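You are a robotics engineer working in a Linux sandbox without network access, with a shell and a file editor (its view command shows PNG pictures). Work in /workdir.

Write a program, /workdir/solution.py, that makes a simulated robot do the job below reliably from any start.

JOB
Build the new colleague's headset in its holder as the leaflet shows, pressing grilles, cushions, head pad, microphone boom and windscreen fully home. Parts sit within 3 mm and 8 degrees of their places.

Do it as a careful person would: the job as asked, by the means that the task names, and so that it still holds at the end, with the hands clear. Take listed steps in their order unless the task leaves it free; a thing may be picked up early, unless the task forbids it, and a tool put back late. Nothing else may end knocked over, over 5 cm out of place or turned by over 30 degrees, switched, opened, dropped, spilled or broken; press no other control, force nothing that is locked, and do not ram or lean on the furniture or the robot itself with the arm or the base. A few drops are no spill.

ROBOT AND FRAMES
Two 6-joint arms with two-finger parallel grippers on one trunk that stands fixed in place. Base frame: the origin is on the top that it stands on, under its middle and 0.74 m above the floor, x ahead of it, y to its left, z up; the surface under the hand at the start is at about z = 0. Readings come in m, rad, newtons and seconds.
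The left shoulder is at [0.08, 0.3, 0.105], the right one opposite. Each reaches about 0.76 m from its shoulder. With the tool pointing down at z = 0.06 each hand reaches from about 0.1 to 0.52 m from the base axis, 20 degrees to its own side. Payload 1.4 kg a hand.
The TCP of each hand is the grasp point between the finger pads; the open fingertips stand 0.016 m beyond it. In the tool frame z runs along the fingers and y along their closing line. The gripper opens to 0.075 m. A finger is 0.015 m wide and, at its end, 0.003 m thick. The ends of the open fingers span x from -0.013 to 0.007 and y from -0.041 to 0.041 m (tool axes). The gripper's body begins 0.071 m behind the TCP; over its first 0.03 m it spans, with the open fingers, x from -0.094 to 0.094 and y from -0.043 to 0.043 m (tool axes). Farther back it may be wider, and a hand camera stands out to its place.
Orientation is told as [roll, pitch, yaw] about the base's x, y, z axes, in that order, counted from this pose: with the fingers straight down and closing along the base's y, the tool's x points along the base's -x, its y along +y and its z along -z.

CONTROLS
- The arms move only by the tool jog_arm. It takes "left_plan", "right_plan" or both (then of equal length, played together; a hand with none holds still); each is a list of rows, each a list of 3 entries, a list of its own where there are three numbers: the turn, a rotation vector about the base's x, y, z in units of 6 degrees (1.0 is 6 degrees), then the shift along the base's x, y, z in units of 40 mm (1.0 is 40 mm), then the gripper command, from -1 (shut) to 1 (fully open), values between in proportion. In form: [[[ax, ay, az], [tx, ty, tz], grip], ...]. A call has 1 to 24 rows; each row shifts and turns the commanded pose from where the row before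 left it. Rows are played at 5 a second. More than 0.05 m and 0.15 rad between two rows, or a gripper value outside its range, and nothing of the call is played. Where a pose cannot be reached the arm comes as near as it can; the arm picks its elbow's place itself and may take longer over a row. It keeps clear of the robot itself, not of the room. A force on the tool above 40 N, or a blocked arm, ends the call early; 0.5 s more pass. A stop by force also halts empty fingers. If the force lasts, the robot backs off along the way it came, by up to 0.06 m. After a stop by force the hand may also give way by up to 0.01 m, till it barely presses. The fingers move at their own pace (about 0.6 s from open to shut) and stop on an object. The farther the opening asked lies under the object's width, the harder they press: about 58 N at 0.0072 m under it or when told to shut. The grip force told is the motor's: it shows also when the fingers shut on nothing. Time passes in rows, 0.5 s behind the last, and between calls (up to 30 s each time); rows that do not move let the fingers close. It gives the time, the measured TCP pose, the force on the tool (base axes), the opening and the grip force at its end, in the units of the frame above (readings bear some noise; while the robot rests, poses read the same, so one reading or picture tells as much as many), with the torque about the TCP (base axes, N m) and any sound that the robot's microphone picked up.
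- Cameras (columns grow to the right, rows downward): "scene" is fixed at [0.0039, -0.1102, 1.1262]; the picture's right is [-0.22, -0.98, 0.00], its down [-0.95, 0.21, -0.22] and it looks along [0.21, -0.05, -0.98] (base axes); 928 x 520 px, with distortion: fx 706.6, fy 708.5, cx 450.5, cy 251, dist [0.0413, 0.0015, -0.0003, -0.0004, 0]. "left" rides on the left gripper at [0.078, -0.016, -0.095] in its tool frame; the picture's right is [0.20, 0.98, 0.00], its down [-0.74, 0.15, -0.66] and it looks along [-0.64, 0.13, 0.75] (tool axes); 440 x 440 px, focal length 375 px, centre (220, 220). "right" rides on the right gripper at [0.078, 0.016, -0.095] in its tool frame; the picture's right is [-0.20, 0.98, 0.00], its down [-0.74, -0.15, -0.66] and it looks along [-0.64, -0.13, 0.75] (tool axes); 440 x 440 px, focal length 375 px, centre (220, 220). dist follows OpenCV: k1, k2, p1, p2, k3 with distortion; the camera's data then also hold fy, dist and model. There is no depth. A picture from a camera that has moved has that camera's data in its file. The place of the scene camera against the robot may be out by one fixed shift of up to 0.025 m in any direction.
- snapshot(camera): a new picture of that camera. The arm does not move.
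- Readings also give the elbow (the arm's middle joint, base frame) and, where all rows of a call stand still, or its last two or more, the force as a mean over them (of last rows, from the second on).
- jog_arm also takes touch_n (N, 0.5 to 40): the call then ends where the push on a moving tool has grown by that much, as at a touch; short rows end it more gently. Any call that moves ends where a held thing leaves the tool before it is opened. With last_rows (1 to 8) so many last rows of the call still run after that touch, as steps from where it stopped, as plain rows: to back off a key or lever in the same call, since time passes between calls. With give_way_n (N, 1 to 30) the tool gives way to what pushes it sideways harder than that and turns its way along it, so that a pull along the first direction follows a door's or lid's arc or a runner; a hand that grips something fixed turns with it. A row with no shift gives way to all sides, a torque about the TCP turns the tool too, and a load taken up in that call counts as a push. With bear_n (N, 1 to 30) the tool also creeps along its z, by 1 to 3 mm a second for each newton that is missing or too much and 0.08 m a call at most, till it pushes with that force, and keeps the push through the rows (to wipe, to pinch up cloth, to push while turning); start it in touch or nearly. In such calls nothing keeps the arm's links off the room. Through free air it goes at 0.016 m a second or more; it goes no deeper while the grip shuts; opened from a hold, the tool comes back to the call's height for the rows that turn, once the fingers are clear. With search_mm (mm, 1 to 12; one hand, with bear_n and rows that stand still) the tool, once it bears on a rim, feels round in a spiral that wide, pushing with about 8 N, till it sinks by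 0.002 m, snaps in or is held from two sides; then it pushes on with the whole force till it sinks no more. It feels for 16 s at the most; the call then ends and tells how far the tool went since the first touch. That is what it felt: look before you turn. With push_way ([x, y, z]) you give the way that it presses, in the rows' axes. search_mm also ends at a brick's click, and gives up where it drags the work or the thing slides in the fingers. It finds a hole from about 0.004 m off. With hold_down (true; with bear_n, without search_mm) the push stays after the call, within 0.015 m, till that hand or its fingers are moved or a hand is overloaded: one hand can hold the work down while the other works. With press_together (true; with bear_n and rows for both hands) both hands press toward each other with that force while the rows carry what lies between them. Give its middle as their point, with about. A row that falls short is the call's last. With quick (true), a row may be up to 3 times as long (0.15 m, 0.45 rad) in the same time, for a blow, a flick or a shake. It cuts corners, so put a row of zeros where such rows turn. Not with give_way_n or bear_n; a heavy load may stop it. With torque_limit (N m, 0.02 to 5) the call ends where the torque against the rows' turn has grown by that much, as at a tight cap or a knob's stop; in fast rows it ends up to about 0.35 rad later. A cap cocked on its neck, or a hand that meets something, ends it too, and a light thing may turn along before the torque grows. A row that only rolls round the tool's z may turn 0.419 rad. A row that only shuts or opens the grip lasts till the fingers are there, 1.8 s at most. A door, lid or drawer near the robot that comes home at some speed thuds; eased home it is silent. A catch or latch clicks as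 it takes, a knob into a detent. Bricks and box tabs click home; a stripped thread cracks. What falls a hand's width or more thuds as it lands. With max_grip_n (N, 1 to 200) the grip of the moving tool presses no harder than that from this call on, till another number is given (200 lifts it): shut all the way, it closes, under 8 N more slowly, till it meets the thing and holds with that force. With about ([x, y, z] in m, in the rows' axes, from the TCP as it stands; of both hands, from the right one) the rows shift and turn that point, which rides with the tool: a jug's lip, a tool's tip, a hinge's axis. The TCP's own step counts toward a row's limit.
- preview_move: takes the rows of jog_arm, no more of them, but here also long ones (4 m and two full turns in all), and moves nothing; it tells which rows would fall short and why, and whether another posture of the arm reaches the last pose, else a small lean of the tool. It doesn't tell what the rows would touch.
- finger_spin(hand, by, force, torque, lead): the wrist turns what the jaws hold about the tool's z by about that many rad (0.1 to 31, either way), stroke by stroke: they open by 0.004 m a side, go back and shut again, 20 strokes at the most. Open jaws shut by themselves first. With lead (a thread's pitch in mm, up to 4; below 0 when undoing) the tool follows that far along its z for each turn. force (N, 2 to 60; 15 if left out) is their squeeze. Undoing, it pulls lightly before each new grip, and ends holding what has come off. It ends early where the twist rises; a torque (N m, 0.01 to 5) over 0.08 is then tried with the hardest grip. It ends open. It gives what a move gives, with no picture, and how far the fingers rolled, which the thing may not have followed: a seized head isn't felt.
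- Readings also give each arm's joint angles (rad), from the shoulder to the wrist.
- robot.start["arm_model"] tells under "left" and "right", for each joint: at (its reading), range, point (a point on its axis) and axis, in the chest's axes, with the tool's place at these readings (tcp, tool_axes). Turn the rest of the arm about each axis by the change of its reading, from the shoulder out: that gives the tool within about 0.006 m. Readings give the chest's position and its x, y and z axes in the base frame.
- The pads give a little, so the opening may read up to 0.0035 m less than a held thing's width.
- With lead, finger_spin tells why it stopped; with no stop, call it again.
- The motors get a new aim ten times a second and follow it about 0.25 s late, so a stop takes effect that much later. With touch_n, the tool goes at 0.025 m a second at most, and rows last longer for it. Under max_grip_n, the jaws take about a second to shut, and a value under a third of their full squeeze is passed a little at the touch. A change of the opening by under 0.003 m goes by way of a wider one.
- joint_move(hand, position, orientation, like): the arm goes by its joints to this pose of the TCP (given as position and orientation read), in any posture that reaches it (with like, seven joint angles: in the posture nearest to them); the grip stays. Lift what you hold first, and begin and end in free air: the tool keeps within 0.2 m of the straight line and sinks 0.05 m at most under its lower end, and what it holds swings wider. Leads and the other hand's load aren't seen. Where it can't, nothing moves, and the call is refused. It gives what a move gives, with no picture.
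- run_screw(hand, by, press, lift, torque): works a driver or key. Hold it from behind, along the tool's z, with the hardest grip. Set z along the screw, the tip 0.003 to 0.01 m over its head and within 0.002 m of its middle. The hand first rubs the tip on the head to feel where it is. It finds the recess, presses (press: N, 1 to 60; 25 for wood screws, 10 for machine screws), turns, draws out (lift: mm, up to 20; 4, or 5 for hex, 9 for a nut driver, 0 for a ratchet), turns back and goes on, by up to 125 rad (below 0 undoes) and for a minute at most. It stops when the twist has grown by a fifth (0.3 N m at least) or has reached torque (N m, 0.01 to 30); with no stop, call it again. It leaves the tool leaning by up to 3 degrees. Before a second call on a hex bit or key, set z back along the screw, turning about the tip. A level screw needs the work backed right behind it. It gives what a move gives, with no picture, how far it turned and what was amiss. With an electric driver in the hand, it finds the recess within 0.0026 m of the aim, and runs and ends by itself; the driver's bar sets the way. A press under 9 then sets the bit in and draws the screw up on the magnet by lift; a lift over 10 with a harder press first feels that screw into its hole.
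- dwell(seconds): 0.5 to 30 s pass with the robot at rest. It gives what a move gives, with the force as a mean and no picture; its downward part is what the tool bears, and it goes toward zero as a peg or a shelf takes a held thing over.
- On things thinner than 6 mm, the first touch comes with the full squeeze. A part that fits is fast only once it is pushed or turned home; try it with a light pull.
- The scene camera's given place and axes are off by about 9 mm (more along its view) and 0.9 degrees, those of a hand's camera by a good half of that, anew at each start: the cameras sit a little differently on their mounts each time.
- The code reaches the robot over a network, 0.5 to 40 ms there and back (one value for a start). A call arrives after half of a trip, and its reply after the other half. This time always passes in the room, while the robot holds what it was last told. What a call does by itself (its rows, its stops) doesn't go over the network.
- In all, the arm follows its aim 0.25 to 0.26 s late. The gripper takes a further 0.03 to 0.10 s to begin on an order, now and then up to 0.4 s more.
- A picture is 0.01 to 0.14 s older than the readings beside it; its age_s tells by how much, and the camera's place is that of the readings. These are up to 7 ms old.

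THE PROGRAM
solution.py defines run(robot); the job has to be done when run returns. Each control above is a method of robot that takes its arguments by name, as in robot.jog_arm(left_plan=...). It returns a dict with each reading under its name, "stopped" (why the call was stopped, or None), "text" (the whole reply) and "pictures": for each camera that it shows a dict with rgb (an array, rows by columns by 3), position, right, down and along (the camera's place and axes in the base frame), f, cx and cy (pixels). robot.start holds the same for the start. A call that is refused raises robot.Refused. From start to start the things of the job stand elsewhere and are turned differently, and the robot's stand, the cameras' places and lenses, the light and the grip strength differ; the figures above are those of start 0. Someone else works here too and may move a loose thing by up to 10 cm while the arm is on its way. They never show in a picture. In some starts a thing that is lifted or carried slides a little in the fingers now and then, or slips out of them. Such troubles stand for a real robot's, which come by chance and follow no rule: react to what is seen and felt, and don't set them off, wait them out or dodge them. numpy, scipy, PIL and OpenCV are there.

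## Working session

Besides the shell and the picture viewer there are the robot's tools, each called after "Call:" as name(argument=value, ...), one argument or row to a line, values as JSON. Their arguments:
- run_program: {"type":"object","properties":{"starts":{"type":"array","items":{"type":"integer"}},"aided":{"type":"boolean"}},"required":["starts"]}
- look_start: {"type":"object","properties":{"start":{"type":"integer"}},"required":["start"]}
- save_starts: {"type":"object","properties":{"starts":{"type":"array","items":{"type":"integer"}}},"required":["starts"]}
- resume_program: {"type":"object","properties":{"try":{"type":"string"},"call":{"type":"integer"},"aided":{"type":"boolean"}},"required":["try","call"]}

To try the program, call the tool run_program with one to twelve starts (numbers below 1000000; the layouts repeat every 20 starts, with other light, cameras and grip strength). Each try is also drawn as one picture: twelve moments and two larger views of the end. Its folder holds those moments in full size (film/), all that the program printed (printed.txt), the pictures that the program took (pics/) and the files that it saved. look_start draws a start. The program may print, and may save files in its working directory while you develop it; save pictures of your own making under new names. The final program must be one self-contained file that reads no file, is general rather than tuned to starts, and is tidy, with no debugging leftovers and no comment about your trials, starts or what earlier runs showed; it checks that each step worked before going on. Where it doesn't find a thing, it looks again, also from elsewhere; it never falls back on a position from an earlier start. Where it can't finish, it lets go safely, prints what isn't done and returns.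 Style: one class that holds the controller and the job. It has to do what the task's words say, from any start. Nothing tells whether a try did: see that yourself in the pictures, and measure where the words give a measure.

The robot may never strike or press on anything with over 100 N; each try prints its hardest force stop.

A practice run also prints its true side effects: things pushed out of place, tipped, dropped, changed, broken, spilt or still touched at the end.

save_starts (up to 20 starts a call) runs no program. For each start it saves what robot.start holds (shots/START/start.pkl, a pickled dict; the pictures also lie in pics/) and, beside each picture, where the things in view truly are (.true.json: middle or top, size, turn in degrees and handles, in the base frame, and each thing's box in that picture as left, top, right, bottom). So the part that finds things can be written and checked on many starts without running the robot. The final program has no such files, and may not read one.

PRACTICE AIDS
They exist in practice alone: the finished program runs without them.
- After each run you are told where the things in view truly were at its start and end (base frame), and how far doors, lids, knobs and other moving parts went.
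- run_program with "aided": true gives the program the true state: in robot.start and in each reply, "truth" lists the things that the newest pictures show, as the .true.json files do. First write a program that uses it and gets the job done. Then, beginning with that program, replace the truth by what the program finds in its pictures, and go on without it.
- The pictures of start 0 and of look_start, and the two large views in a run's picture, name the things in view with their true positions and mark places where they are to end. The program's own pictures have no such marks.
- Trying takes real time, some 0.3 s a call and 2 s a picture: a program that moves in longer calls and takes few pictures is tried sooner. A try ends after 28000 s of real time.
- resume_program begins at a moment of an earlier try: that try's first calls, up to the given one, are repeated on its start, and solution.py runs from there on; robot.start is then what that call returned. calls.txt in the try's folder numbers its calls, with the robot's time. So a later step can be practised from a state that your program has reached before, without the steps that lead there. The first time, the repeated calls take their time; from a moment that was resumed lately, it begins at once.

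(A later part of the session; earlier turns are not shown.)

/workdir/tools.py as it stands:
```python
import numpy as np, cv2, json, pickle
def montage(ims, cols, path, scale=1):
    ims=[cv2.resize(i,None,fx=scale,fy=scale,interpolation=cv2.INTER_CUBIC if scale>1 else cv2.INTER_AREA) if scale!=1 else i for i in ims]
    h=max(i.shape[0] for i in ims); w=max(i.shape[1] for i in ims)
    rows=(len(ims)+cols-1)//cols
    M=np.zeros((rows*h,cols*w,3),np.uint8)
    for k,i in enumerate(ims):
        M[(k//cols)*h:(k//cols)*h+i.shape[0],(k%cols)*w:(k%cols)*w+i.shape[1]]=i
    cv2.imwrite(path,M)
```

View /workdir/v/sc0.png

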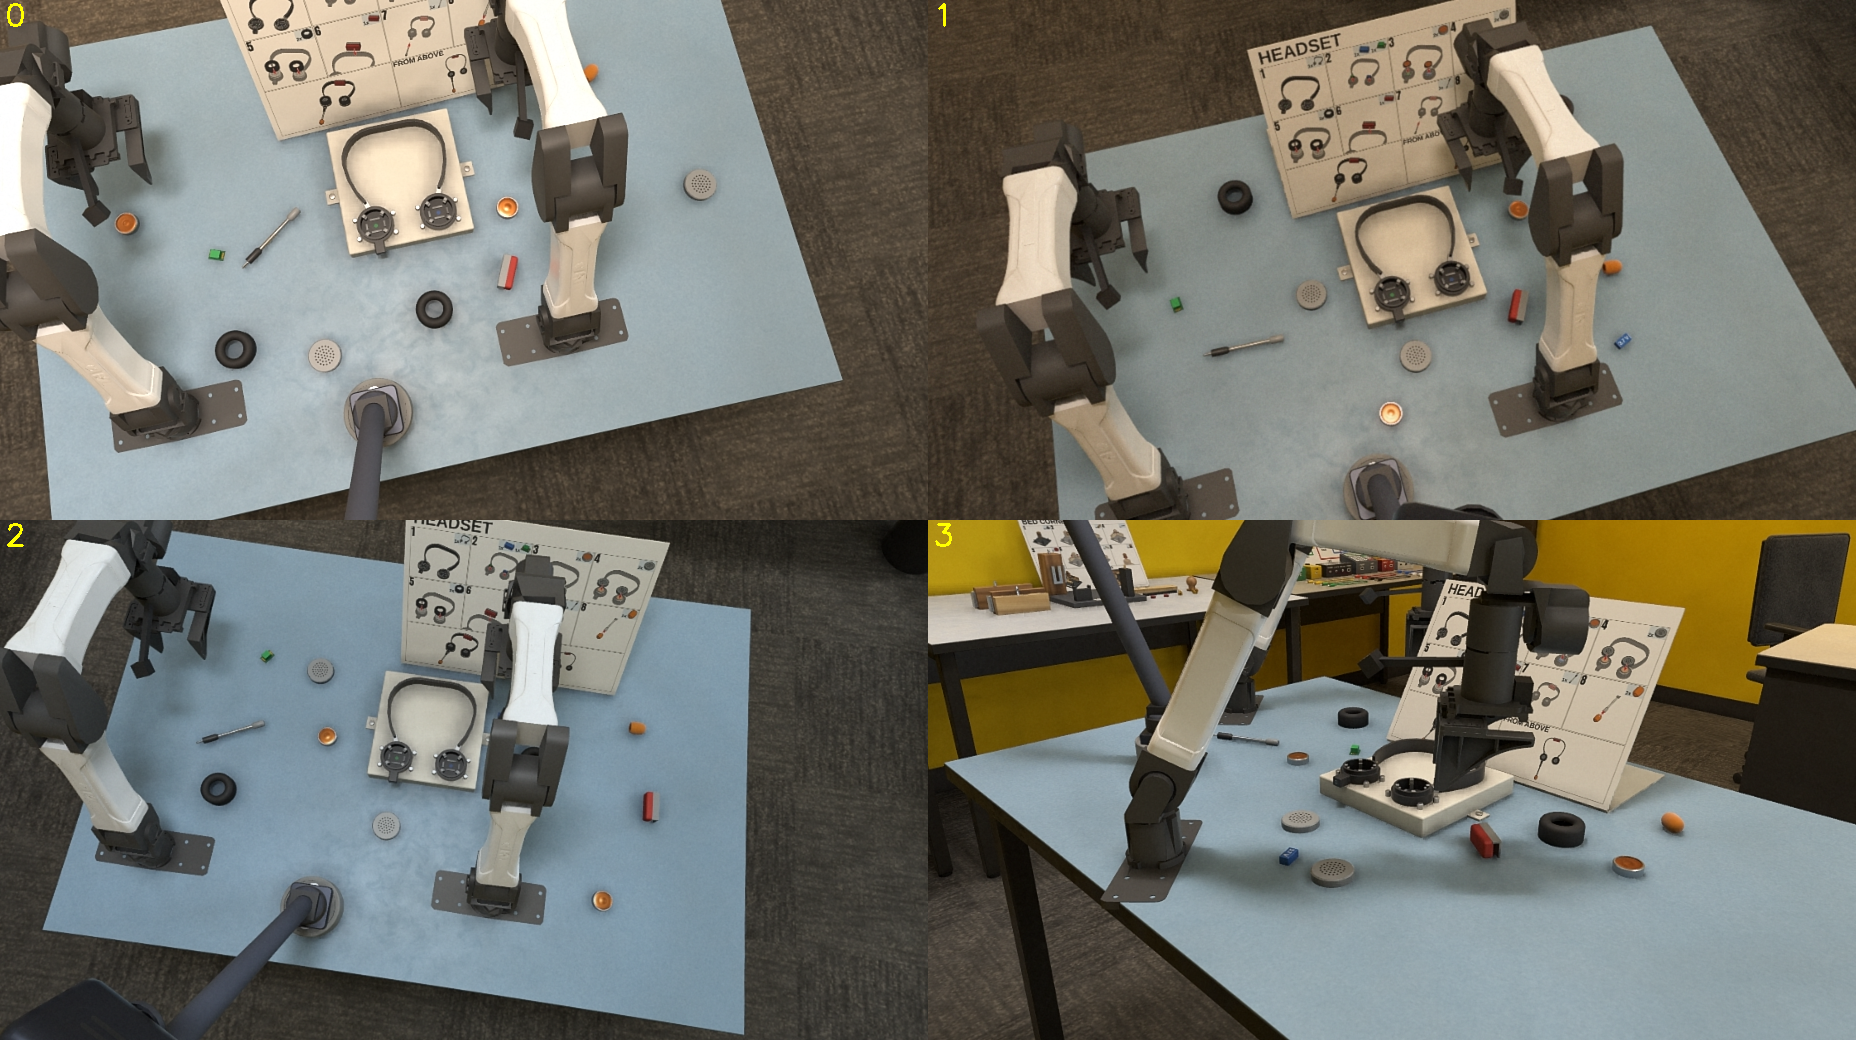

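View /workdir/v/sc4.png

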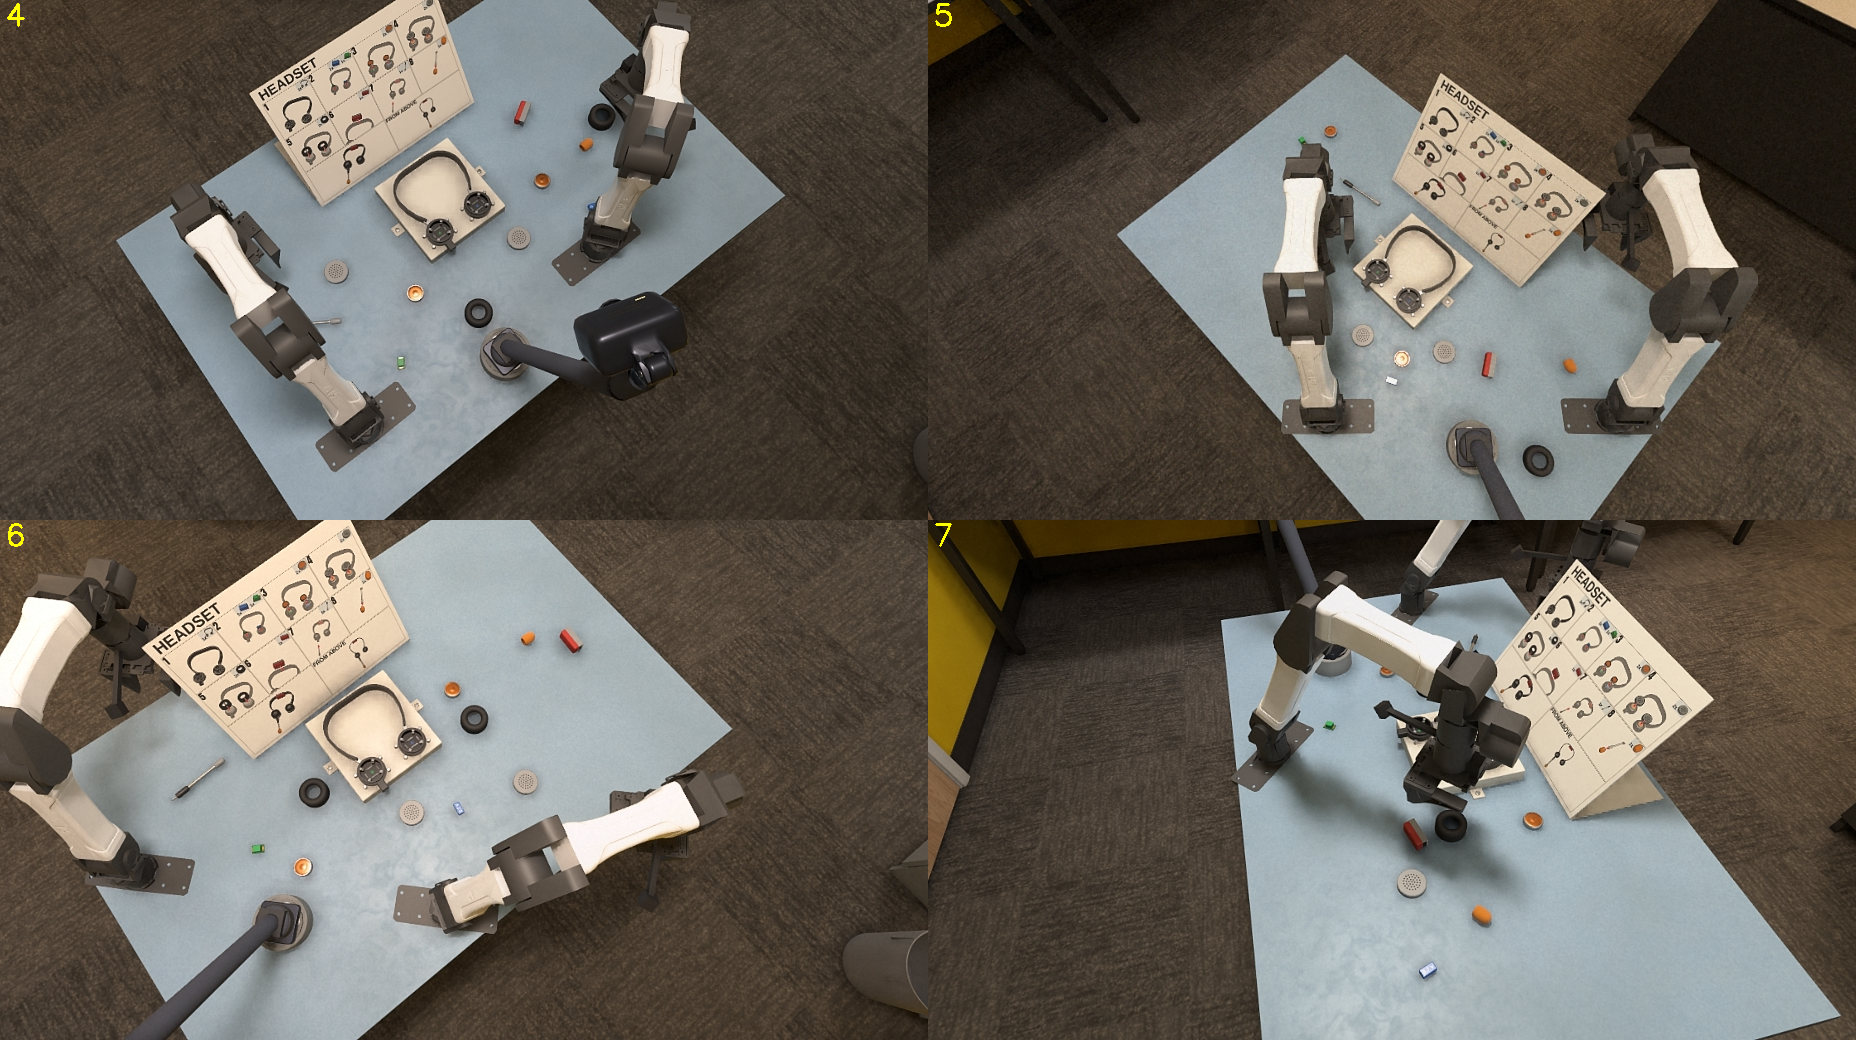

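```bash
cd /workdir; python3 -c "
from tools import *
ims=[]
for s in range(8,20):
    i=cv2.imread(f'shots/{s}/pics/000_scene.png'); cv2.putText(i,str(s),(5,45),0,2,(0,255,255),3); ims.append(i)
montage(ims,3,f'v/sc8.png',0.7)
for s in range(20):
    st=pickle.load(open(f'shots/{s}/start.pkl','rb'))
    c=st['pictures']['scene']
    print(s,c['position'],c['along'],c['f'],c['rgb'].shape,st['pictures']['left']['rgb'].shape,st['pictures']['left']['f'],st['left_position'],st['left_orientation'],st['right_position'],st['right_orientation'], st['chest position'])
"
```

```text
0 [ 0.0039 -0.1102  1.1262] [ 0.2125 -0.0476 -0.976 ] 706.6 (520, 928, 3) (440, 440, 3) 375.4 [0.3976, 0.2959, 0.1194] [-0.005, 0.012, 0.0] [0.3971, -0.2957, 0.1221] [0.007, 0.025, 0.0] [0.0, -0.0, 0.1051]
1 [-0.117   0.0457  1.1117] [ 0.3939 -0.116  -0.9118] 706.6 (520, 928, 3) (440, 440, 3) 375.4 [0.3943, 0.2959, 0.1159] [-0.007, 0.028, 0.002] [0.3979, -0.2968, 0.1206] [0.003, 0.024, -0.005] [0.0, 0.0, 0.1051]
2 [ 0.0037 -0.2379  1.0865] [ 0.2509  0.0377 -0.9673] 602.8 (520, 928, 3) (440, 440, 3) 375.4 [0.3962, 0.2955, 0.1151] [-0.007, 0.019, 0.002] [0.3967, -0.2956, 0.121] [0.007, 0.031, -0.002] [-0.0002, -0.0001, 0.1051]
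3 [ 0.32   -1.0299  0.4372] [ 0.0327  0.9261 -0.3758] 706.6 (520, 928, 3) (440, 440, 3) 375.4 [0.3963, 0.2961, 0.1155] [-0.007, 0.018, 0.0] [0.3977, -0.296, 0.1207] [0.008, 0.026, 0.016] [0.0, -0.0, 0.1049]
4 [-0.124   0.2085  1.3731] [ 0.2485 -0.1933 -0.9492] 670.9 (520, 928, 3) (440, 440, 3) 375.4 [0.3947, 0.2959, 0.1152] [-0.007, 0.026, 0.002] [0.1929, -0.5269, 0.12] [-0.008, 0.007, -0.001] [-0.0001, 0.0, 0.105]
5 [0.031  0.1621 1.0753] [ 0.3471 -0.0034 -0.9378] 464.5 (520, 928, 3) (440, 440, 3) 375.4 [0.3973, 0.2955, 0.118] [-0.009, 0.014, 0.0] [0.397, -0.3001, 0.1237] [0.003, 0.019, -0.001] [-0.0002, 0.0001, 0.105]
6 [ 0.0517 -0.299   1.0982] [ 0.2415  0.0284 -0.97  ] 539.8 (520, 928, 3) (440, 440, 3) 375.4 [0.3962, 0.2992, 0.1156] [-0.007, 0.019, 0.009] [0.1883, -0.628, 0.1186] [-0.01, 0.004, -0.002] [0.0001, -0.0, 0.105]
7 [ 0.611  -0.7718  0.8054] [-0.3347  0.5392 -0.7728] 512.1 (520, 928, 3) (440, 440, 3) 375.4 [0.3985, 0.2994, 0.1161] [-0.007, 0.012, 0.002] [0.3973, -0.2962, 0.1206] [0.005, 0.03, -0.002] [-0.0, -0.0002, 0.105]
8 [ 0.3846 -1.0614  0.3527] [-0.0549  0.9508 -0.3049] 706.6 (520, 928, 3) (440, 440, 3) 375.4 [0.3956, 0.3001, 0.1169] [-0.004, 0.017, 0.009] [0.3971, -0.2959, 0.1205] [0.007, 0.029, -0.003] [-0.0001, -0.0, 0.105]
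9 [0.1461 0.6552 1.4284] [ 0.1839 -0.3311 -0.9255] 706.6 (520, 928, 3) (440, 440, 3) 375.4 [0.188, 0.628, 0.1208] [0.009, 0.005, 0.005] [0.3966, -0.2998, 0.1256] [0.005, 0.018, 0.0] [0.0002, 0.0001, 0.105]
10 [-0.1745 -0.1602  1.0284] [ 0.3245  0.0099 -0.9458] 613.8 (520, 928, 3) (440, 440, 3) 375.4 [0.3964, 0.2959, 0.1273] [-0.007, 0.019, 0.0] [0.3984, -0.2963, 0.1273] [0.005, 0.019, -0.004] [0.0, 0.0002, 0.105]
11 [-0.1622  0.0746  1.4082] [ 0.2293 -0.2395 -0.9434] 706.6 (520, 928, 3) (440, 440, 3) 375.4 [0.3978, 0.2955, 0.1102] [-0.009, 0.012, -0.002] [0.1889, -0.6283, 0.119] [-0.009, 0.002, -0.004] [-0.0, -0.0001, 0.1049]
12 [-0.0396 -0.4181  1.1254] [ 0.1915  0.1562 -0.969 ] 456.4 (520, 928, 3) (440, 440, 3) 375.4 [0.3976, 0.296, 0.1152] [-0.005, 0.014, 0.002] [0.3968, -0.2968, 0.1207] [0.005, 0.03, 0.007] [-0.0001, 0.0002, 0.1049]
13 [-0.2887  0.1857  0.7374] [ 0.5673 -0.3831 -0.729 ] 565.6 (520, 928, 3) (440, 440, 3) 375.4 [0.3971, 0.2983, 0.1215] [-0.005, -0.002, -0.005] [0.3958, -0.2961, 0.122] [0.005, 0.033, -0.002] [-0.0001, 0.0001, 0.105]
14 [ 0.2396 -0.9856  0.3395] [ 0.0435  0.9675 -0.2489] 706.6 (520, 928, 3) (440, 440, 3) 375.4 [0.3951, 0.3011, 0.115] [0.003, 0.023, 0.009] [0.3967, -0.2963, 0.1207] [0.005, 0.032, -0.001] [0.0, 0.0001, 0.105]
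15 [-0.2886  0.5332  0.4759] [ 0.6316 -0.6948 -0.344 ] 706.6 (520, 928, 3) (440, 440, 3) 375.4 [0.3964, 0.2964, 0.1146] [-0.003, 0.017, 0.002] [0.1881, -0.6285, 0.1189] [-0.01, 0.007, -0.002] [-0.0002, 0.0001, 0.105]
16 [-0.2991 -0.0308  1.3721] [ 0.4213 -0.1068 -0.9006] 706.6 (520, 928, 3) (440, 440, 3) 375.4 [0.3972, 0.2955, 0.116] [-0.007, 0.014, 0.0] [0.1879, -0.6288, 0.1189] [-0.01, 0.005, -0.003] [-0.0002, -0.0001, 0.105]
17 [-0.3788  0.1876  0.6961] [ 0.6711 -0.4129 -0.6158] 704.0 (520, 928, 3) (440, 440, 3) 375.4 [0.3957, 0.2981, 0.1189] [0.002, 0.014, -0.005] [0.3972, -0.2959, 0.1205] [0.005, 0.03, 0.0] [0.0001, -0.0, 0.105]
18 [0.032  0.0347 1.1222] [ 0.135  -0.2397 -0.9614] 590.4 (520, 928, 3) (440, 440, 3) 375.4 [0.396, 0.2961, 0.1179] [-0.004, 0.02, 0.002] [0.1888, -0.6274, 0.1188] [-0.005, 0.002, -0.003] [0.0001, 0.0001, 0.1048]
19 [-0.0631 -0.1679  1.1551] [ 0.2058 -0.02   -0.9784] 706.6 (520, 928, 3) (440, 440, 3) 375.4 [0.397, 0.2961, 0.115] [-0.006, 0.016, 0.002] [0.1886, -0.6281, 0.1181] [-0.009, 0.003, -0.004] [-0.0001, -0.0001, 0.1052]
```

View /workdir/v/sc8.png

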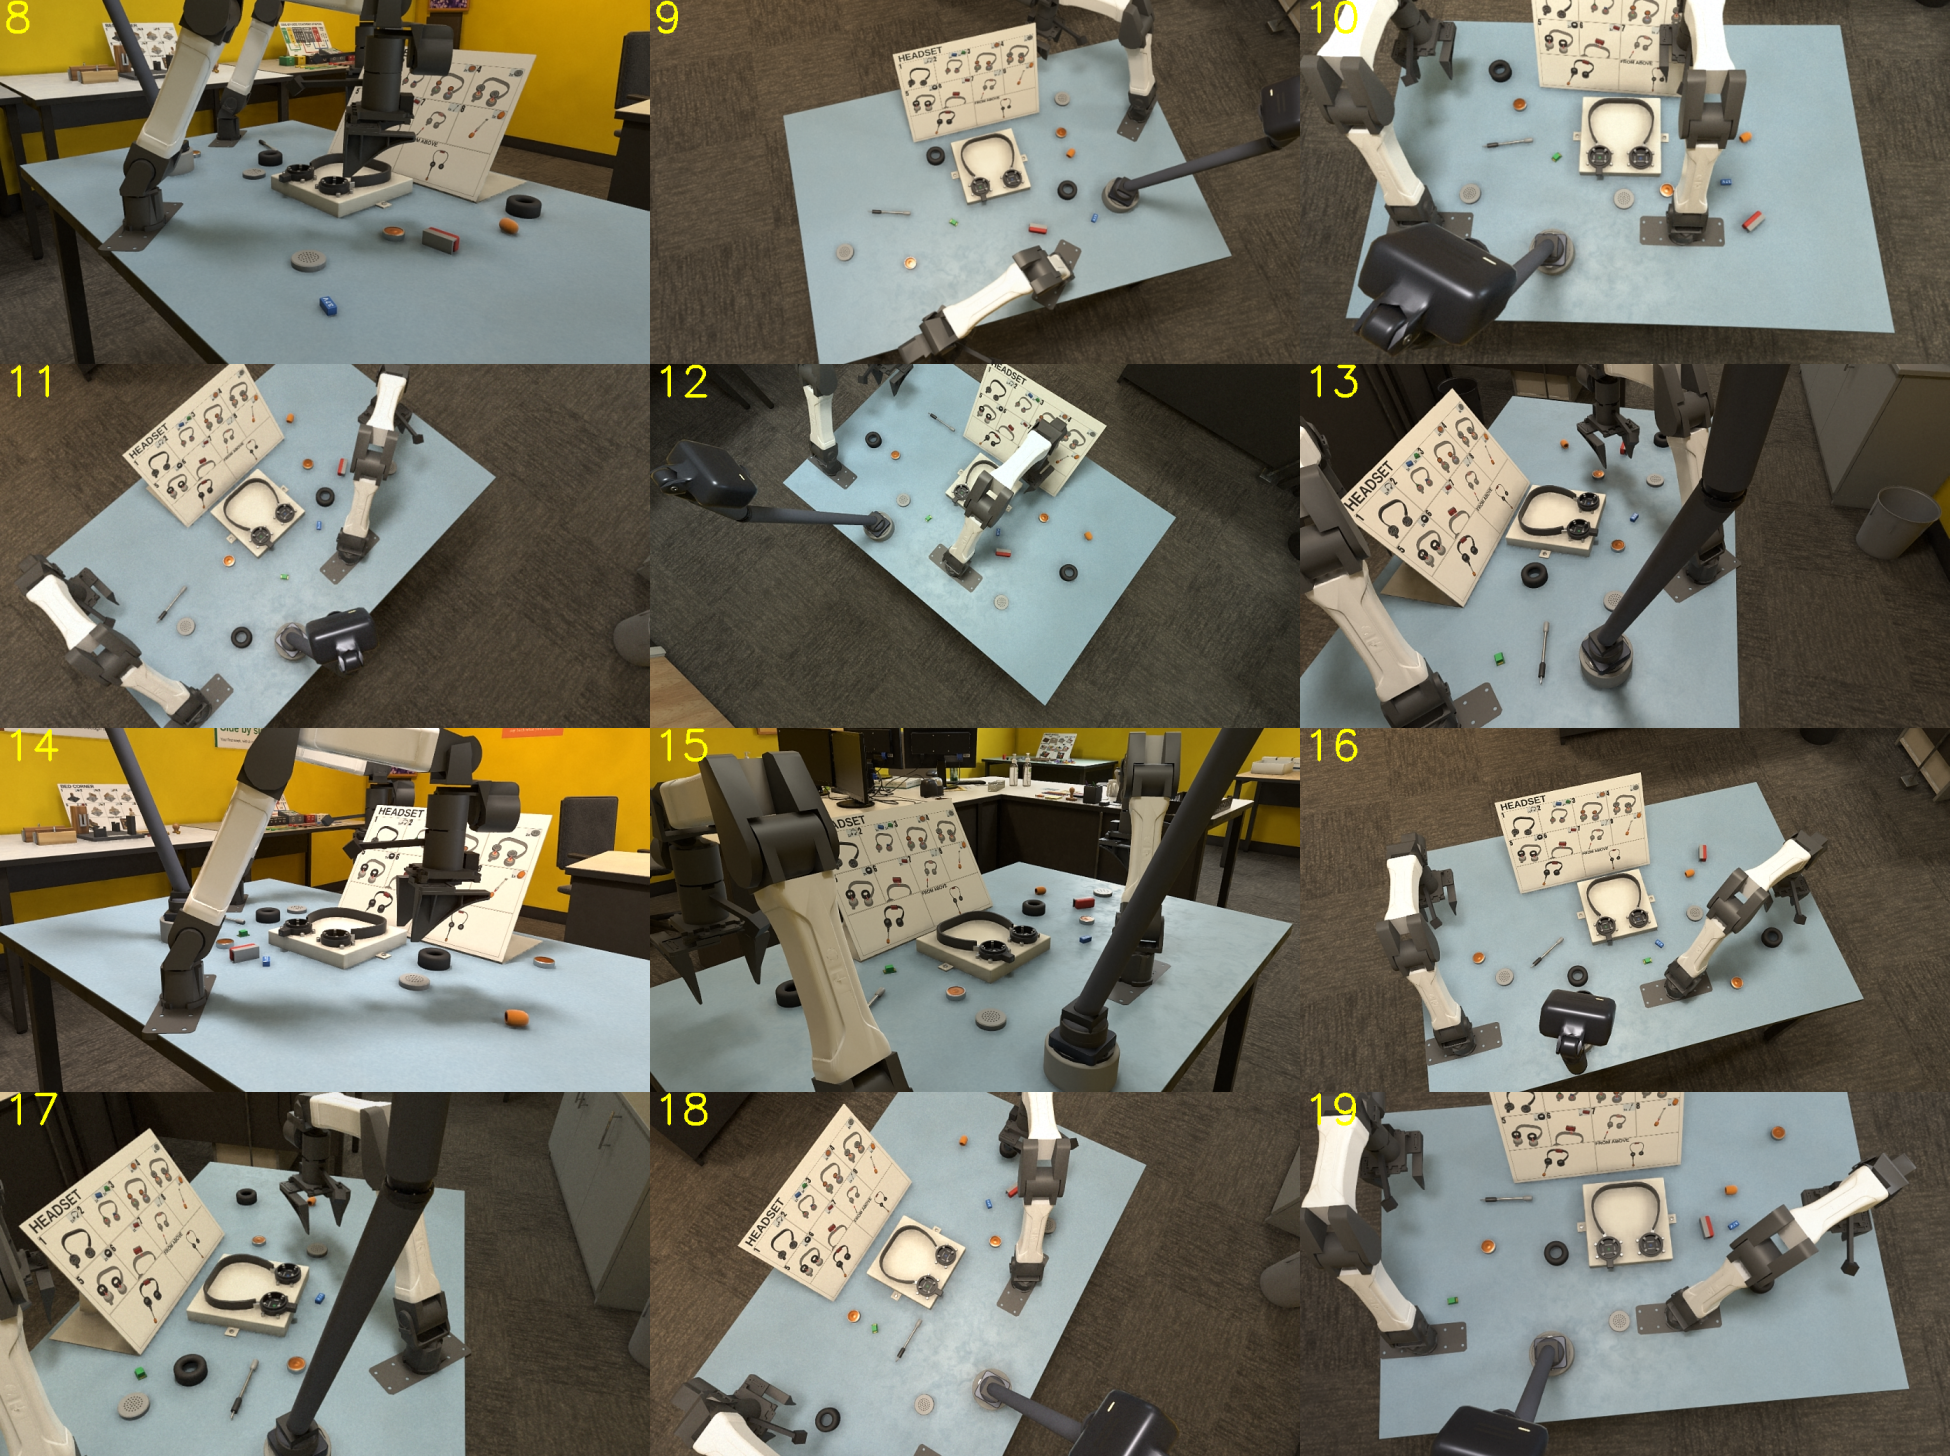

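```bash
cd /workdir; cat > solution.py <<'E'
import numpy as np, time, os, sys
from scipy.spatial.transform import Rotation as Rot
R0=np.diag([-1.,1,-1])
def ori(rpy): return Rot.from_euler('xyz',rpy).as_matrix()@R0
def run(robot):
    print(os.getcwd(), sys.version, os.cpu_count(), os.listdir('.'))
    st=robot.start
    last=[st]
    def go(h,p,R,g=1):
        r=last[0]
        p0=np.array(r[h+'_position']); Rc=ori(r[h+'_orientation'])
        d=np.array(p)-p0; w=Rot.from_matrix(R@Rc.T).as_rotvec()
        n=int(max(1,np.ceil(np.linalg.norm(d)/0.03),np.ceil(np.linalg.norm(w)/0.1)))
        rows=[[list(w/n/np.radians(6)),list(d/n/0.04),g]]*n
        t=time.time()
        r=robot.jog_arm(**{h+'_plan':rows})
        print('go',p,n,round(time.time()-t,2),r[h+'_position'],r[h+'_orientation'],r['stopped'],list(r['pictures']))
        last[0]=r
        return r
    r=go('right',[0.3,-0.3,0.25],ori([0,-0.35,0]))
    print(r['text']); print(list(r.keys()))
    for y in (-0.23,-0.12,-0.01):
        for x,z in ((0.44,0.26),(0.40,0.16)):
            go('right',[x,y,z],ori([0,-0.35,0.2]))
            t=time.time(); s=robot.snapshot(camera='right'); print(time.time()-t)
    print(s['text']); print(list(s.keys()))
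    go('right',[0.33,-0.10,0.20],ori([0,0.5,0]))
    robot.snapshot(camera='right')
    go('right',[0.28,-0.055,0.10],ori([0,0.5,0]))
    robot.snapshot(camera='right')
    go('right',[0.28,-0.15,0.10],ori([0,0.5,0]))
    robot.snapshot(camera='right')
    go('right',[0.26,-0.15,0.09],ori([0,0,0]))
    robot.snapshot(camera='right')
    go('right',[0.26,-0.055,0.09],ori([0,0,0]))
    robot.snapshot(camera='right')
    go('right',[0.36,-0.1,0.12],ori([0,0,0]))
    robot.snapshot(camera='right')
    print(robot.preview_move(right_plan=[[[0,0,0],[0,10,0],1]]))
    for k in range(3):
        r=robot.jog_arm(right_plan=[[[0,0,0],[0,0,0],1]]); print(r['right_position'],r['right_orientation'])
E
```

```text
(no output)
```

Call:
run_program(
  starts=[0],
)

```text
start 0: the program ran to its end; ended at 18 s after 29 calls; force stops 0; side effects: none; picture: runs/003_start0/film.png
truly, at the start (base frame, m): radio board middle [0.294, 0.209, 0.006], turned 70.0 degrees; headset battery middle [0.373, -0.406, 0.006], turned 91.0 degrees; speaker middle [0.373, 0.339, 0.006], turned 99.0 degrees; speaker middle [0.272, -0.261, 0.006], turned 34.0 degrees; speaker grille middle [0.101, 0.068, 0.005], turned 65.0 degrees; ear cushion middle [0.139, 0.199, 0.013], turned -45.0 degrees; speaker grille middle [0.243, -0.574, 0.005], turned -105.0 degrees; ear cushion middle [0.135, -0.112, 0.013], turned -117.0 degrees; head pad middle [0.168, -0.237, 0.012], turned -25.0 degrees; microphone boom middle [0.302, 0.12, 0.006], turned 36.0 degrees; foam windscreen middle [0.467, -0.447, 0.011], turned 38.0 degrees; headset frame middle [0.334, -0.1, 0.041], turned -90.0 degrees; leaflet middle [0.567, -0.124, 0.133], turned -88.0 degrees
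truly, at the end (base frame, m): radio board middle [0.294, 0.209, 0.006], turned 70.0 degrees; headset battery middle [0.373, -0.406, 0.006], turned 91.0 degrees; speaker middle [0.373, 0.339, 0.006], turned 99.0 degrees; speaker grille middle [0.101, 0.068, 0.005], turned 65.0 degrees; ear cushion middle [0.139, 0.199, 0.013], turned -45.0 degrees; speaker grille middle [0.243, -0.574, 0.005], turned -105.0 degrees; ear cushion middle [0.135, -0.112, 0.013], turned -117.0 degrees; head pad middle [0.168, -0.237, 0.012], turned -25.0 degrees; microphone boom middle [0.302, 0.12, 0.006], turned 36.0 degrees; foam windscreen middle [0.467, -0.447, 0.011], turned 38.0 degrees; headset frame middle [0.334, -0.1, 0.041], turned -90.0 degrees; leaflet middle [0.567, -0.124, 0.133], turned -88.0 degrees
 0.03]
right_gripper_width: 0.075
right_gripper_force: 0.1
right_joint angles: [-0.002, -0.145, 0.0, 1.459, 1.491, 1.567, -0.005]
right_elbow: [0.042, -0.3001, 0.3659]
right joints allow a turn about the tool's z of: [2.269, -2.094]
chest position: [0.0, -0.0, 0.1051]
chest axes: [[1.0, 0.0, 0.0], [0.0, 1.0, 0.0], [0.0, 0.0, 1.0]]
['stopped', 'text', 't', 'left_position', 'left_orientation', 'left_ft_force', 'left_wrist_torque', 'left_gripper_width', 'left_gripper_force', 'left_joint angles', 'left_elbow', 'right_position', 'right_orientation', 'right_ft_force', 'right_wrist_torque', 'right_gripper_width', 'right_gripper_force', 'right_joint angles', 'right_elbow', "right joints allow a turn about the tool's z of", 'chest position', 'chest axes', 'pictures']
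go [0.44, -0.23, 0.26] 6 0.76 [0.3906, -0.2535, 0.2587] [0.0, -0.374, 0.127] None []
1.5859477519989014
go [0.4, -0.23, 0.16] 4 0.75 [0.4025, -0.2305, 0.1574] [-0.003, -0.335, 0.197] None []
0.3822345733642578
go [0.44, -0.12, 0.26] 6 0.74 [0.4265, -0.1515, 0.2343] [0.009, -0.363, 0.204] None []
0.7812809944152832
go [0.4, -0.12, 0.16] 3 0.58 [0.4013, -0.1178, 0.1551] [-0.009, -0.337, 0.206] None []
0.3820633888244629
go [0.44, -0.01, 0.26] 6 0.72 [0.4188, -0.0692, 0.2097] [0.0, -0.356, 0.204] None []
0.4983243942260742
go [0.4, -0.01, 0.16] 3 0.77 [0.3987, -0.0101, 0.1629] [0.008, -0.354, 0.195] None []
0.3935658931732178
taken
['stopped', 'text', 'taken', 'pictures']
go [0.33, -0.1, 0.2] 9 0.58 [0.387, -0.0235, 0.1633] [0.011, -0.225, 0.171] None []
go [0.28, -0.055, 0.1] 8 0.4 [0.3801, -0.0265, 0.1541] [0.014, -0.171, 0.159] None []
go [0.28, -0.15, 0.1] 7 0.57 [0.3572, -0.0539, 0.1386] [0.014, -0.032, 0.12] None []
go [0.26, -0.15, 0.09] 5 0.74 [0.2605, -0.1502, 0.0939] [0.009, -0.001, 0.002] None []
go [0.26, -0.055, 0.09] 4 0.69 [0.2569, -0.056, 0.0898] [0.011, -0.002, -0.003] None []
go [0.36, -0.1, 0.12] 4 0.73 [0.3596, -0.0999, 0.1229] [-0.002, -0.005, -0.003] None []
{'stopped': None, 'text': 'right hand would fall short: row 1 (row 1: joint 4 at its end (1 is at the shoulder); short by 0.339 m and 0.0 rad; no clear posture reaches the last pose from here)', 'right hand would fall short': 'row 1 (row 1: joint 4 at its end (1 is at the shoulder); short by 0.339 m and 0.0 rad; no clear posture reaches the last pose from here)', 'pictures': {}}
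[0.3605, -0.0997, 0.1231] [-0.002, -0.007, -0.005]
[0.3605, -0.0997, 0.1232] [-0.002, -0.007, -0.005]
[0.3606, -0.0997, 0.1232] [-0.002, -0.007, -0.005]
```

```bash
cd /workdir; ls -R runs/003_start0; head -12 runs/003_start0/printed.txt; cat runs/003_start0/calls.txt | cut -c1-200 | head -40; python3 -c "
from tools import *
import glob
f=sorted(glob.glob('runs/003_start0/pics/*right.png'))
print(f)
montage([cv2.imread(x) for x in f[-12:]],4,'v/a.png')
"
```

```text
runs/003_start0:
calls.txt
film
film.png
pics
printed.txt
solution.py

runs/003_start0/film:
00_0s.png
01_0s.png
02_6s.png
03_6s.png
04_6s.png
05_11s.png
06_11s.png
07_16s.png
08_16s.png
09_16s.png
10_18s.png
11_18s.png

runs/003_start0/pics:
000_left.json
000_left.png
000_right.json
000_right.png
000_scene.json
000_scene.png
003_right.json
003_right.png
005_right.json
005_right.png
008_right.json
008_right.png
010_right.json
010_right.png
012_right.json
012_right.png
014_right.json
014_right.png
016_right.json
016_right.png
019_right.json
019_right.png
021_right.json
021_right.png
023_right.json
023_right.png
025_right.json
025_right.png
028_right.json
028_right.png
/workdir/runs/003_start0 3.13.15 (main, Aug  5 2026, 12:25:43) [GCC 15.3.0] 2 ['.link', 'solution.py', 'printed.txt', 'pics']
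go [0.3, -0.3, 0.25] 6 0.81 [0.3016, -0.3, 0.2453] [0.002, -0.337, 0.003] None []
t: 1.7
left_position: [0.3976, 0.2956, 0.1194]
left_orientation: [-0.005, 0.012, -0.002]
left_ft_force: [-0.6, 0.2, -1.0]
left_wrist_torque: [-0.04, 0.02, 0.01]
left_gripper_width: 0.075
left_gripper_force: 0.1
left_joint angles: [0.009, 0.442, 0.0, 1.307, 1.405, 1.566, 0.007]
left_elbow: [0.1928, 0.299, 0.344]
right_position: [0.3016, -0.3, 0.2453]
1 1.7 s jog_arm
2 3.2 s jog_arm
3 3.2 s snapshot
4 4.6 s jog_arm
5 4.6 s snapshot
6 6.1 s jog_arm
7 6.1 s snapshot
8 7.2 s jog_arm
9 7.2 s snapshot
10 8.3 s jog_arm
11 8.3 s snapshot
12 9.6 s jog_arm
13 9.6 s snapshot
14 10.6 s jog_arm
15 10.6 s snapshot
16 11.3 s jog_arm
17 11.3 s snapshot
18 12.2 s jog_arm
19 12.2 s snapshot
20 13.7 s jog_arm
21 13.7 s snapshot
22 15.0 s jog_arm
23 15.0 s snapshot
24 16.4 s jog_arm
25 16.4 s snapshot
26 16.4 s preview_move
27 17.1 s jog_arm
28 17.8 s jog_arm
29 18.5 s jog_arm
['runs/003_start0/pics/000_right.png', 'runs/003_start0/pics/003_right.png', 'runs/003_start0/pics/005_right.png', 'runs/003_start0/pics/008_right.png', 'runs/003_start0/pics/010_right.png', 'runs/003_start0/pics/012_right.png', 'runs/003_start0/pics/014_right.png', 'runs/003_start0/pics/016_right.png', 'runs/003_start0/pics/019_right.png', 'runs/003_start0/pics/021_right.png', 'runs/003_start0/pics/023_right.png', 'runs/003_start0/pics/025_right.png', 'runs/003_start0/pics/028_right.png']
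```

View /workdir/v/a.png

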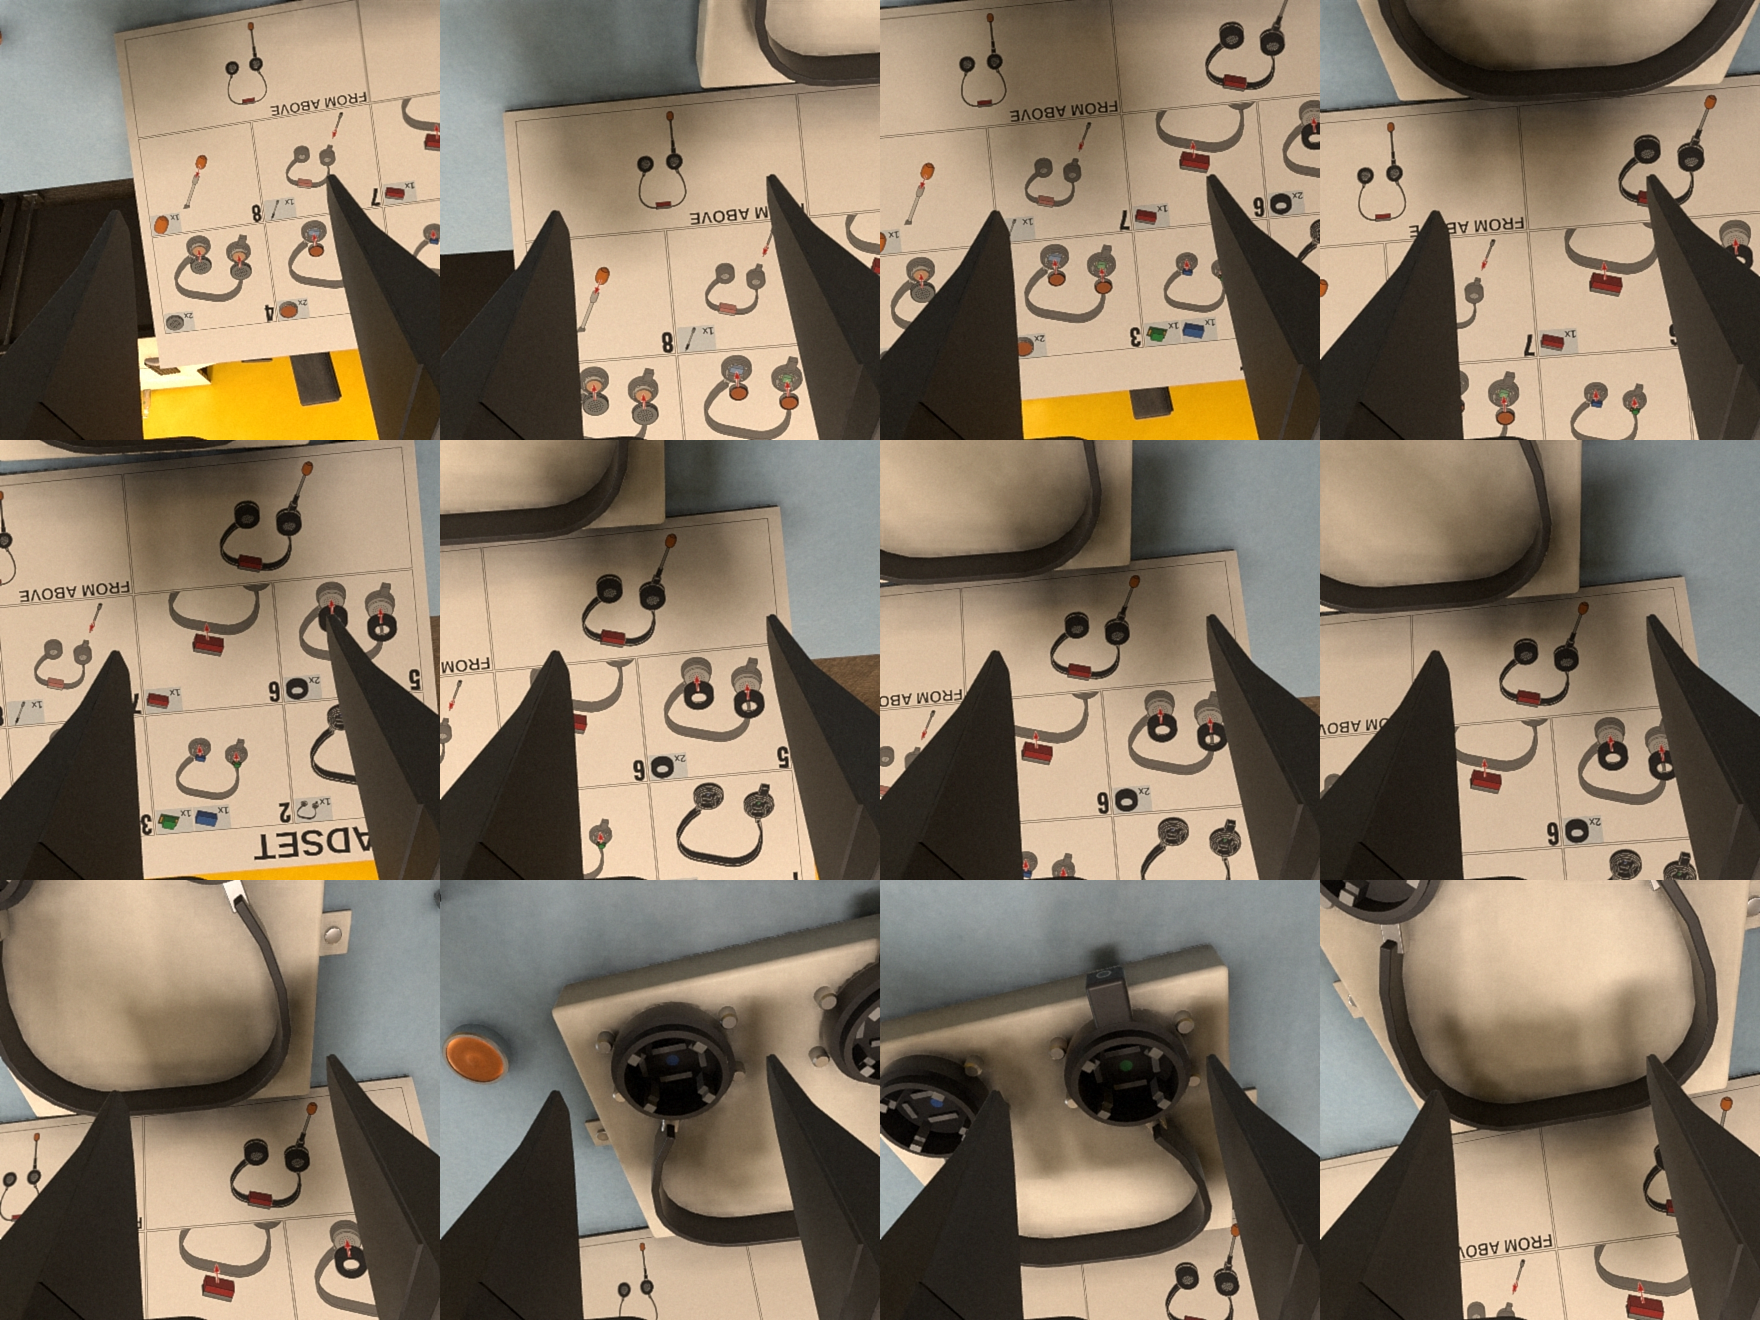

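```bash
cd /workdir; cat > kin.py <<'E'
import numpy as np
from scipy.spatial.transform import Rotation as Rot
R0=np.diag([-1.,1,-1])
def ori(rpy): return Rot.from_euler('xyz',rpy).as_matrix()@R0
def rpy(R): return Rot.from_matrix(R@R0).as_euler('xyz')
def rv(w):
    w=np.asarray(w,float); a=np.linalg.norm(w)
    if a<1e-12: return np.eye(3)
    k=w/a; K=np.array([[0,-k[2],k[1]],[k[2],0,-k[0]],[-k[1],k[0],0]])
    return np.eye(3)+np.sin(a)*K+(1-np.cos(a))*K@K
def lg(R): return Rot.from_matrix(R).as_rotvec()
J=[0,1,3,4,5,6]
class Arm:
    def __init__(s,start,h):
        m=start['arm_model'][h]; c=np.array(start['chest position'])
        s.at=np.array(m['at'])[J]; s.rng=np.array(m['range'])[J]
        s.pt=np.array(m['point'])[J]+c; s.ax=np.array(m['axis'])[J]; s.ax/=np.linalg.norm(s.ax,axis=1)[:,None]
        s.tcp=np.array(m['tcp'])+c; s.R=Rot.from_matrix(np.array(m['tool_axes']).T).as_matrix()
    def fk(s,q):
        R=np.eye(3); t=np.zeros(3); P=[];A=[]
        for i in range(6):
            P.append(R@s.pt[i]+t); A.append(R@s.ax[i])
            r=rv(s.ax[i]*(q[i]-s.at[i]))
            t=t+R@(s.pt[i]-r@s.pt[i]); R=R@r
        return R@s.tcp+t,R@s.R,np.array(P),np.array(A)
    def ik(s,p,R,q0=None):
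        if q0 is None:
            q0=s.at.copy(); b=s.pt[0]
            q0[0]=np.arctan2(p[1]-b[1],p[0]-b[0])*s.ax[0][2]
        q=np.array(q0,float)
        for k in range(60):
            pp,RR,P,A=s.fk(q)
            e=np.r_[p-pp,0.2*lg(R@RR.T)]
            if np.linalg.norm(e)<1e-5: break
            Jm=np.r_[np.cross(A,pp-P).T,0.2*A.T]
            d=np.linalg.solve(Jm.T@Jm+1e-5*np.eye(6),Jm.T@e)
            q+=d*min(1,0.4/np.abs(d).max())
        return q,np.linalg.norm(e),min((q-s.rng[:,0]).min(),(s.rng[:,1]-q).min())
E
python3 -c "
from kin import *
import pickle
np.set_printoptions(precision=3,suppress=True,linewidth=200)
st=pickle.load(open('shots/0/start.pkl','rb'))
a=Arm(st,'right')
print(a.fk(np.array([-0.002, -0.145, 1.459, 1.491, 1.567, -0.005]))[0])
print(a.pt)
for pitch in (0.3,0,-0.3,-0.6):
  print('pitch',pitch)
  for z in (0.01,0.05,0.1,0.15,0.2,0.25,0.3):
    s=''
    for r in np.arange(0.06,0.8,0.04):
        q,e,m=a.ik(np.array([0.06+r,-0.3,z]),ori([0,pitch,0]))
        s+=' %5.2f'%m if e<1e-3 else '    x '
    print('%.2f'%z,s)
print('    ',''.join(' %5.2f'%r for r in np.arange(0.06,0.8,0.04)))
"
python3 -c "
from tools import *
a=cv2.imread('runs/003_start0/pics/023_right.png')[90:260,140:320]; b=cv2.imread('runs/003_start0/pics/025_right.png')[70:260,160:340]
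g=lambda x:(255*(x/255.)**0.55).astype('uint8')
montage([g(a),g(b)],2,'v/a.png',5)
"
```

```text
[ 0.301 -0.3    0.245]
[[ 0.06  -0.3    0.064]
 [ 0.08  -0.3    0.105]
 [ 0.196 -0.299  0.343]
 [ 0.447 -0.297  0.361]
 [ 0.485 -0.296  0.286]
 [ 0.444 -0.297  0.252]]
pitch 0.3
0.01   0.45  0.50  0.50  0.47  0.42  0.36  0.27  0.16 -0.01    x     x     x     x     x     x     x     x     x     x 
0.05   0.27  0.31  0.32  0.31  0.27  0.22  0.14  0.02 -0.17    x     x     x     x     x     x     x     x     x     x 
0.10   0.04  0.09  0.11  0.11  0.08  0.03 -0.05 -0.17    x     x     x     x     x     x     x     x     x     x     x 
0.15  -0.16 -0.11 -0.09 -0.09 -0.11 -0.16 -0.25 -0.43    x     x     x     x     x     x     x     x     x     x     x 
0.20  -0.35 -0.31 -0.29 -0.29 -0.32 -0.38 -0.52    x     x     x     x     x     x     x     x     x     x     x     x 
0.25  -0.54 -0.50 -0.49 -0.51 -0.56 -0.68    x     x     x     x     x     x     x     x     x     x     x     x     x 
0.30  -0.74 -0.72 -0.73 -0.78    x     x     x     x     x     x     x     x     x     x     x     x     x     x     x 
pitch 0
0.01   0.33  0.43  0.55  0.68  0.69  0.67  0.62  0.55  0.46  0.34  0.12    x     x     x     x     x     x     x     x 
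0.05   0.28  0.40  0.47  0.51  0.52  0.51  0.47  0.41  0.32  0.19    x     x     x     x     x     x     x     x     x 
0.10   0.09  0.19  0.26  0.30  0.32  0.31  0.28  0.22  0.13 -0.04    x     x     x     x     x     x     x     x     x 
0.15  -0.09 -0.00  0.06  0.10  0.12  0.11  0.08  0.01 -0.11    x     x     x     x     x     x     x     x     x     x 
0.20  -0.26 -0.18 -0.13 -0.09 -0.08 -0.10 -0.14 -0.24    x     x     x     x     x     x     x     x     x     x     x 
0.25  -0.43 -0.37 -0.32 -0.30 -0.30 -0.34 -0.44    x     x     x     x     x     x     x     x     x     x     x     x 
0.30  -0.62 -0.57 -0.54 -0.54 -0.59    x     x     x     x     x     x     x     x     x     x     x     x     x     x 
pitch -0.3
0.01   0.25  0.28  0.36  0.46  0.58  0.72  0.87  0.95  0.90  0.83  0.74  0.60  0.33    x     x     x     x     x     x 
0.05   0.25  0.44  0.50  0.59  0.70  0.81  0.81  0.79  0.75  0.69  0.60  0.45    x     x     x     x     x     x     x 
0.10   0.12  0.27  0.40  0.49  0.56  0.60  0.61  0.60  0.56  0.50  0.40  0.18    x     x     x     x     x     x     x 
0.15  -0.01  0.11  0.22  0.30  0.36  0.40  0.41  0.40  0.36  0.29  0.14    x     x     x     x     x     x     x     x 
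0.20  -0.15 -0.04  0.05  0.12  0.17  0.20  0.21  0.19  0.13  0.01    x     x     x     x     x     x     x     x     x 
0.25  -0.30 -0.20 -0.13 -0.07 -0.03 -0.01 -0.02 -0.06 -0.19    x     x     x     x     x     x     x     x     x     x 
0.30  -0.47 -0.39 -0.32 -0.28 -0.25 -0.26 -0.32    x     x     x     x     x     x     x     x     x     x     x     x 
pitch -0.6
0.01  -0.11  0.16  0.18  0.23  0.31  0.43  0.56  0.71  0.87  1.04  1.24  1.18  1.08  0.93  0.20    x     x     x     x 
0.05   0.04  0.25  0.34  0.38  0.45  0.55  0.67  0.81  0.96  1.13  1.11  1.04  0.94  0.78    x     x     x     x     x 
0.10   0.13  0.33  0.51  0.58  0.64  0.72  0.83  0.96  0.99  0.97  0.92  0.85  0.75  0.52    x     x     x     x     x 
0.15   0.06  0.22  0.37  0.50  0.61  0.69  0.75  0.78  0.79  0.77  0.73  0.65  0.50    x     x     x     x     x     x 
0.20  -0.03  0.11  0.23  0.34  0.44  0.51  0.56  0.58  0.59  0.57  0.51  0.40    x     x     x     x     x     x     x 
0.25  -0.14 -0.02  0.09  0.18  0.26  0.32  0.36  0.38  0.37  0.33  0.23    x     x     x     x     x     x     x     x 
0.30  -0.28 -0.17 -0.07  0.01  0.07  0.12  0.14  0.14  0.10 -0.07    x     x     x     x     x     x     x     x     x 
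       0.06  0.10  0.14  0.18  0.22  0.26  0.30  0.34  0.38  0.42  0.46  0.50  0.54  0.58  0.62  0.66  0.70  0.74  0.78
```

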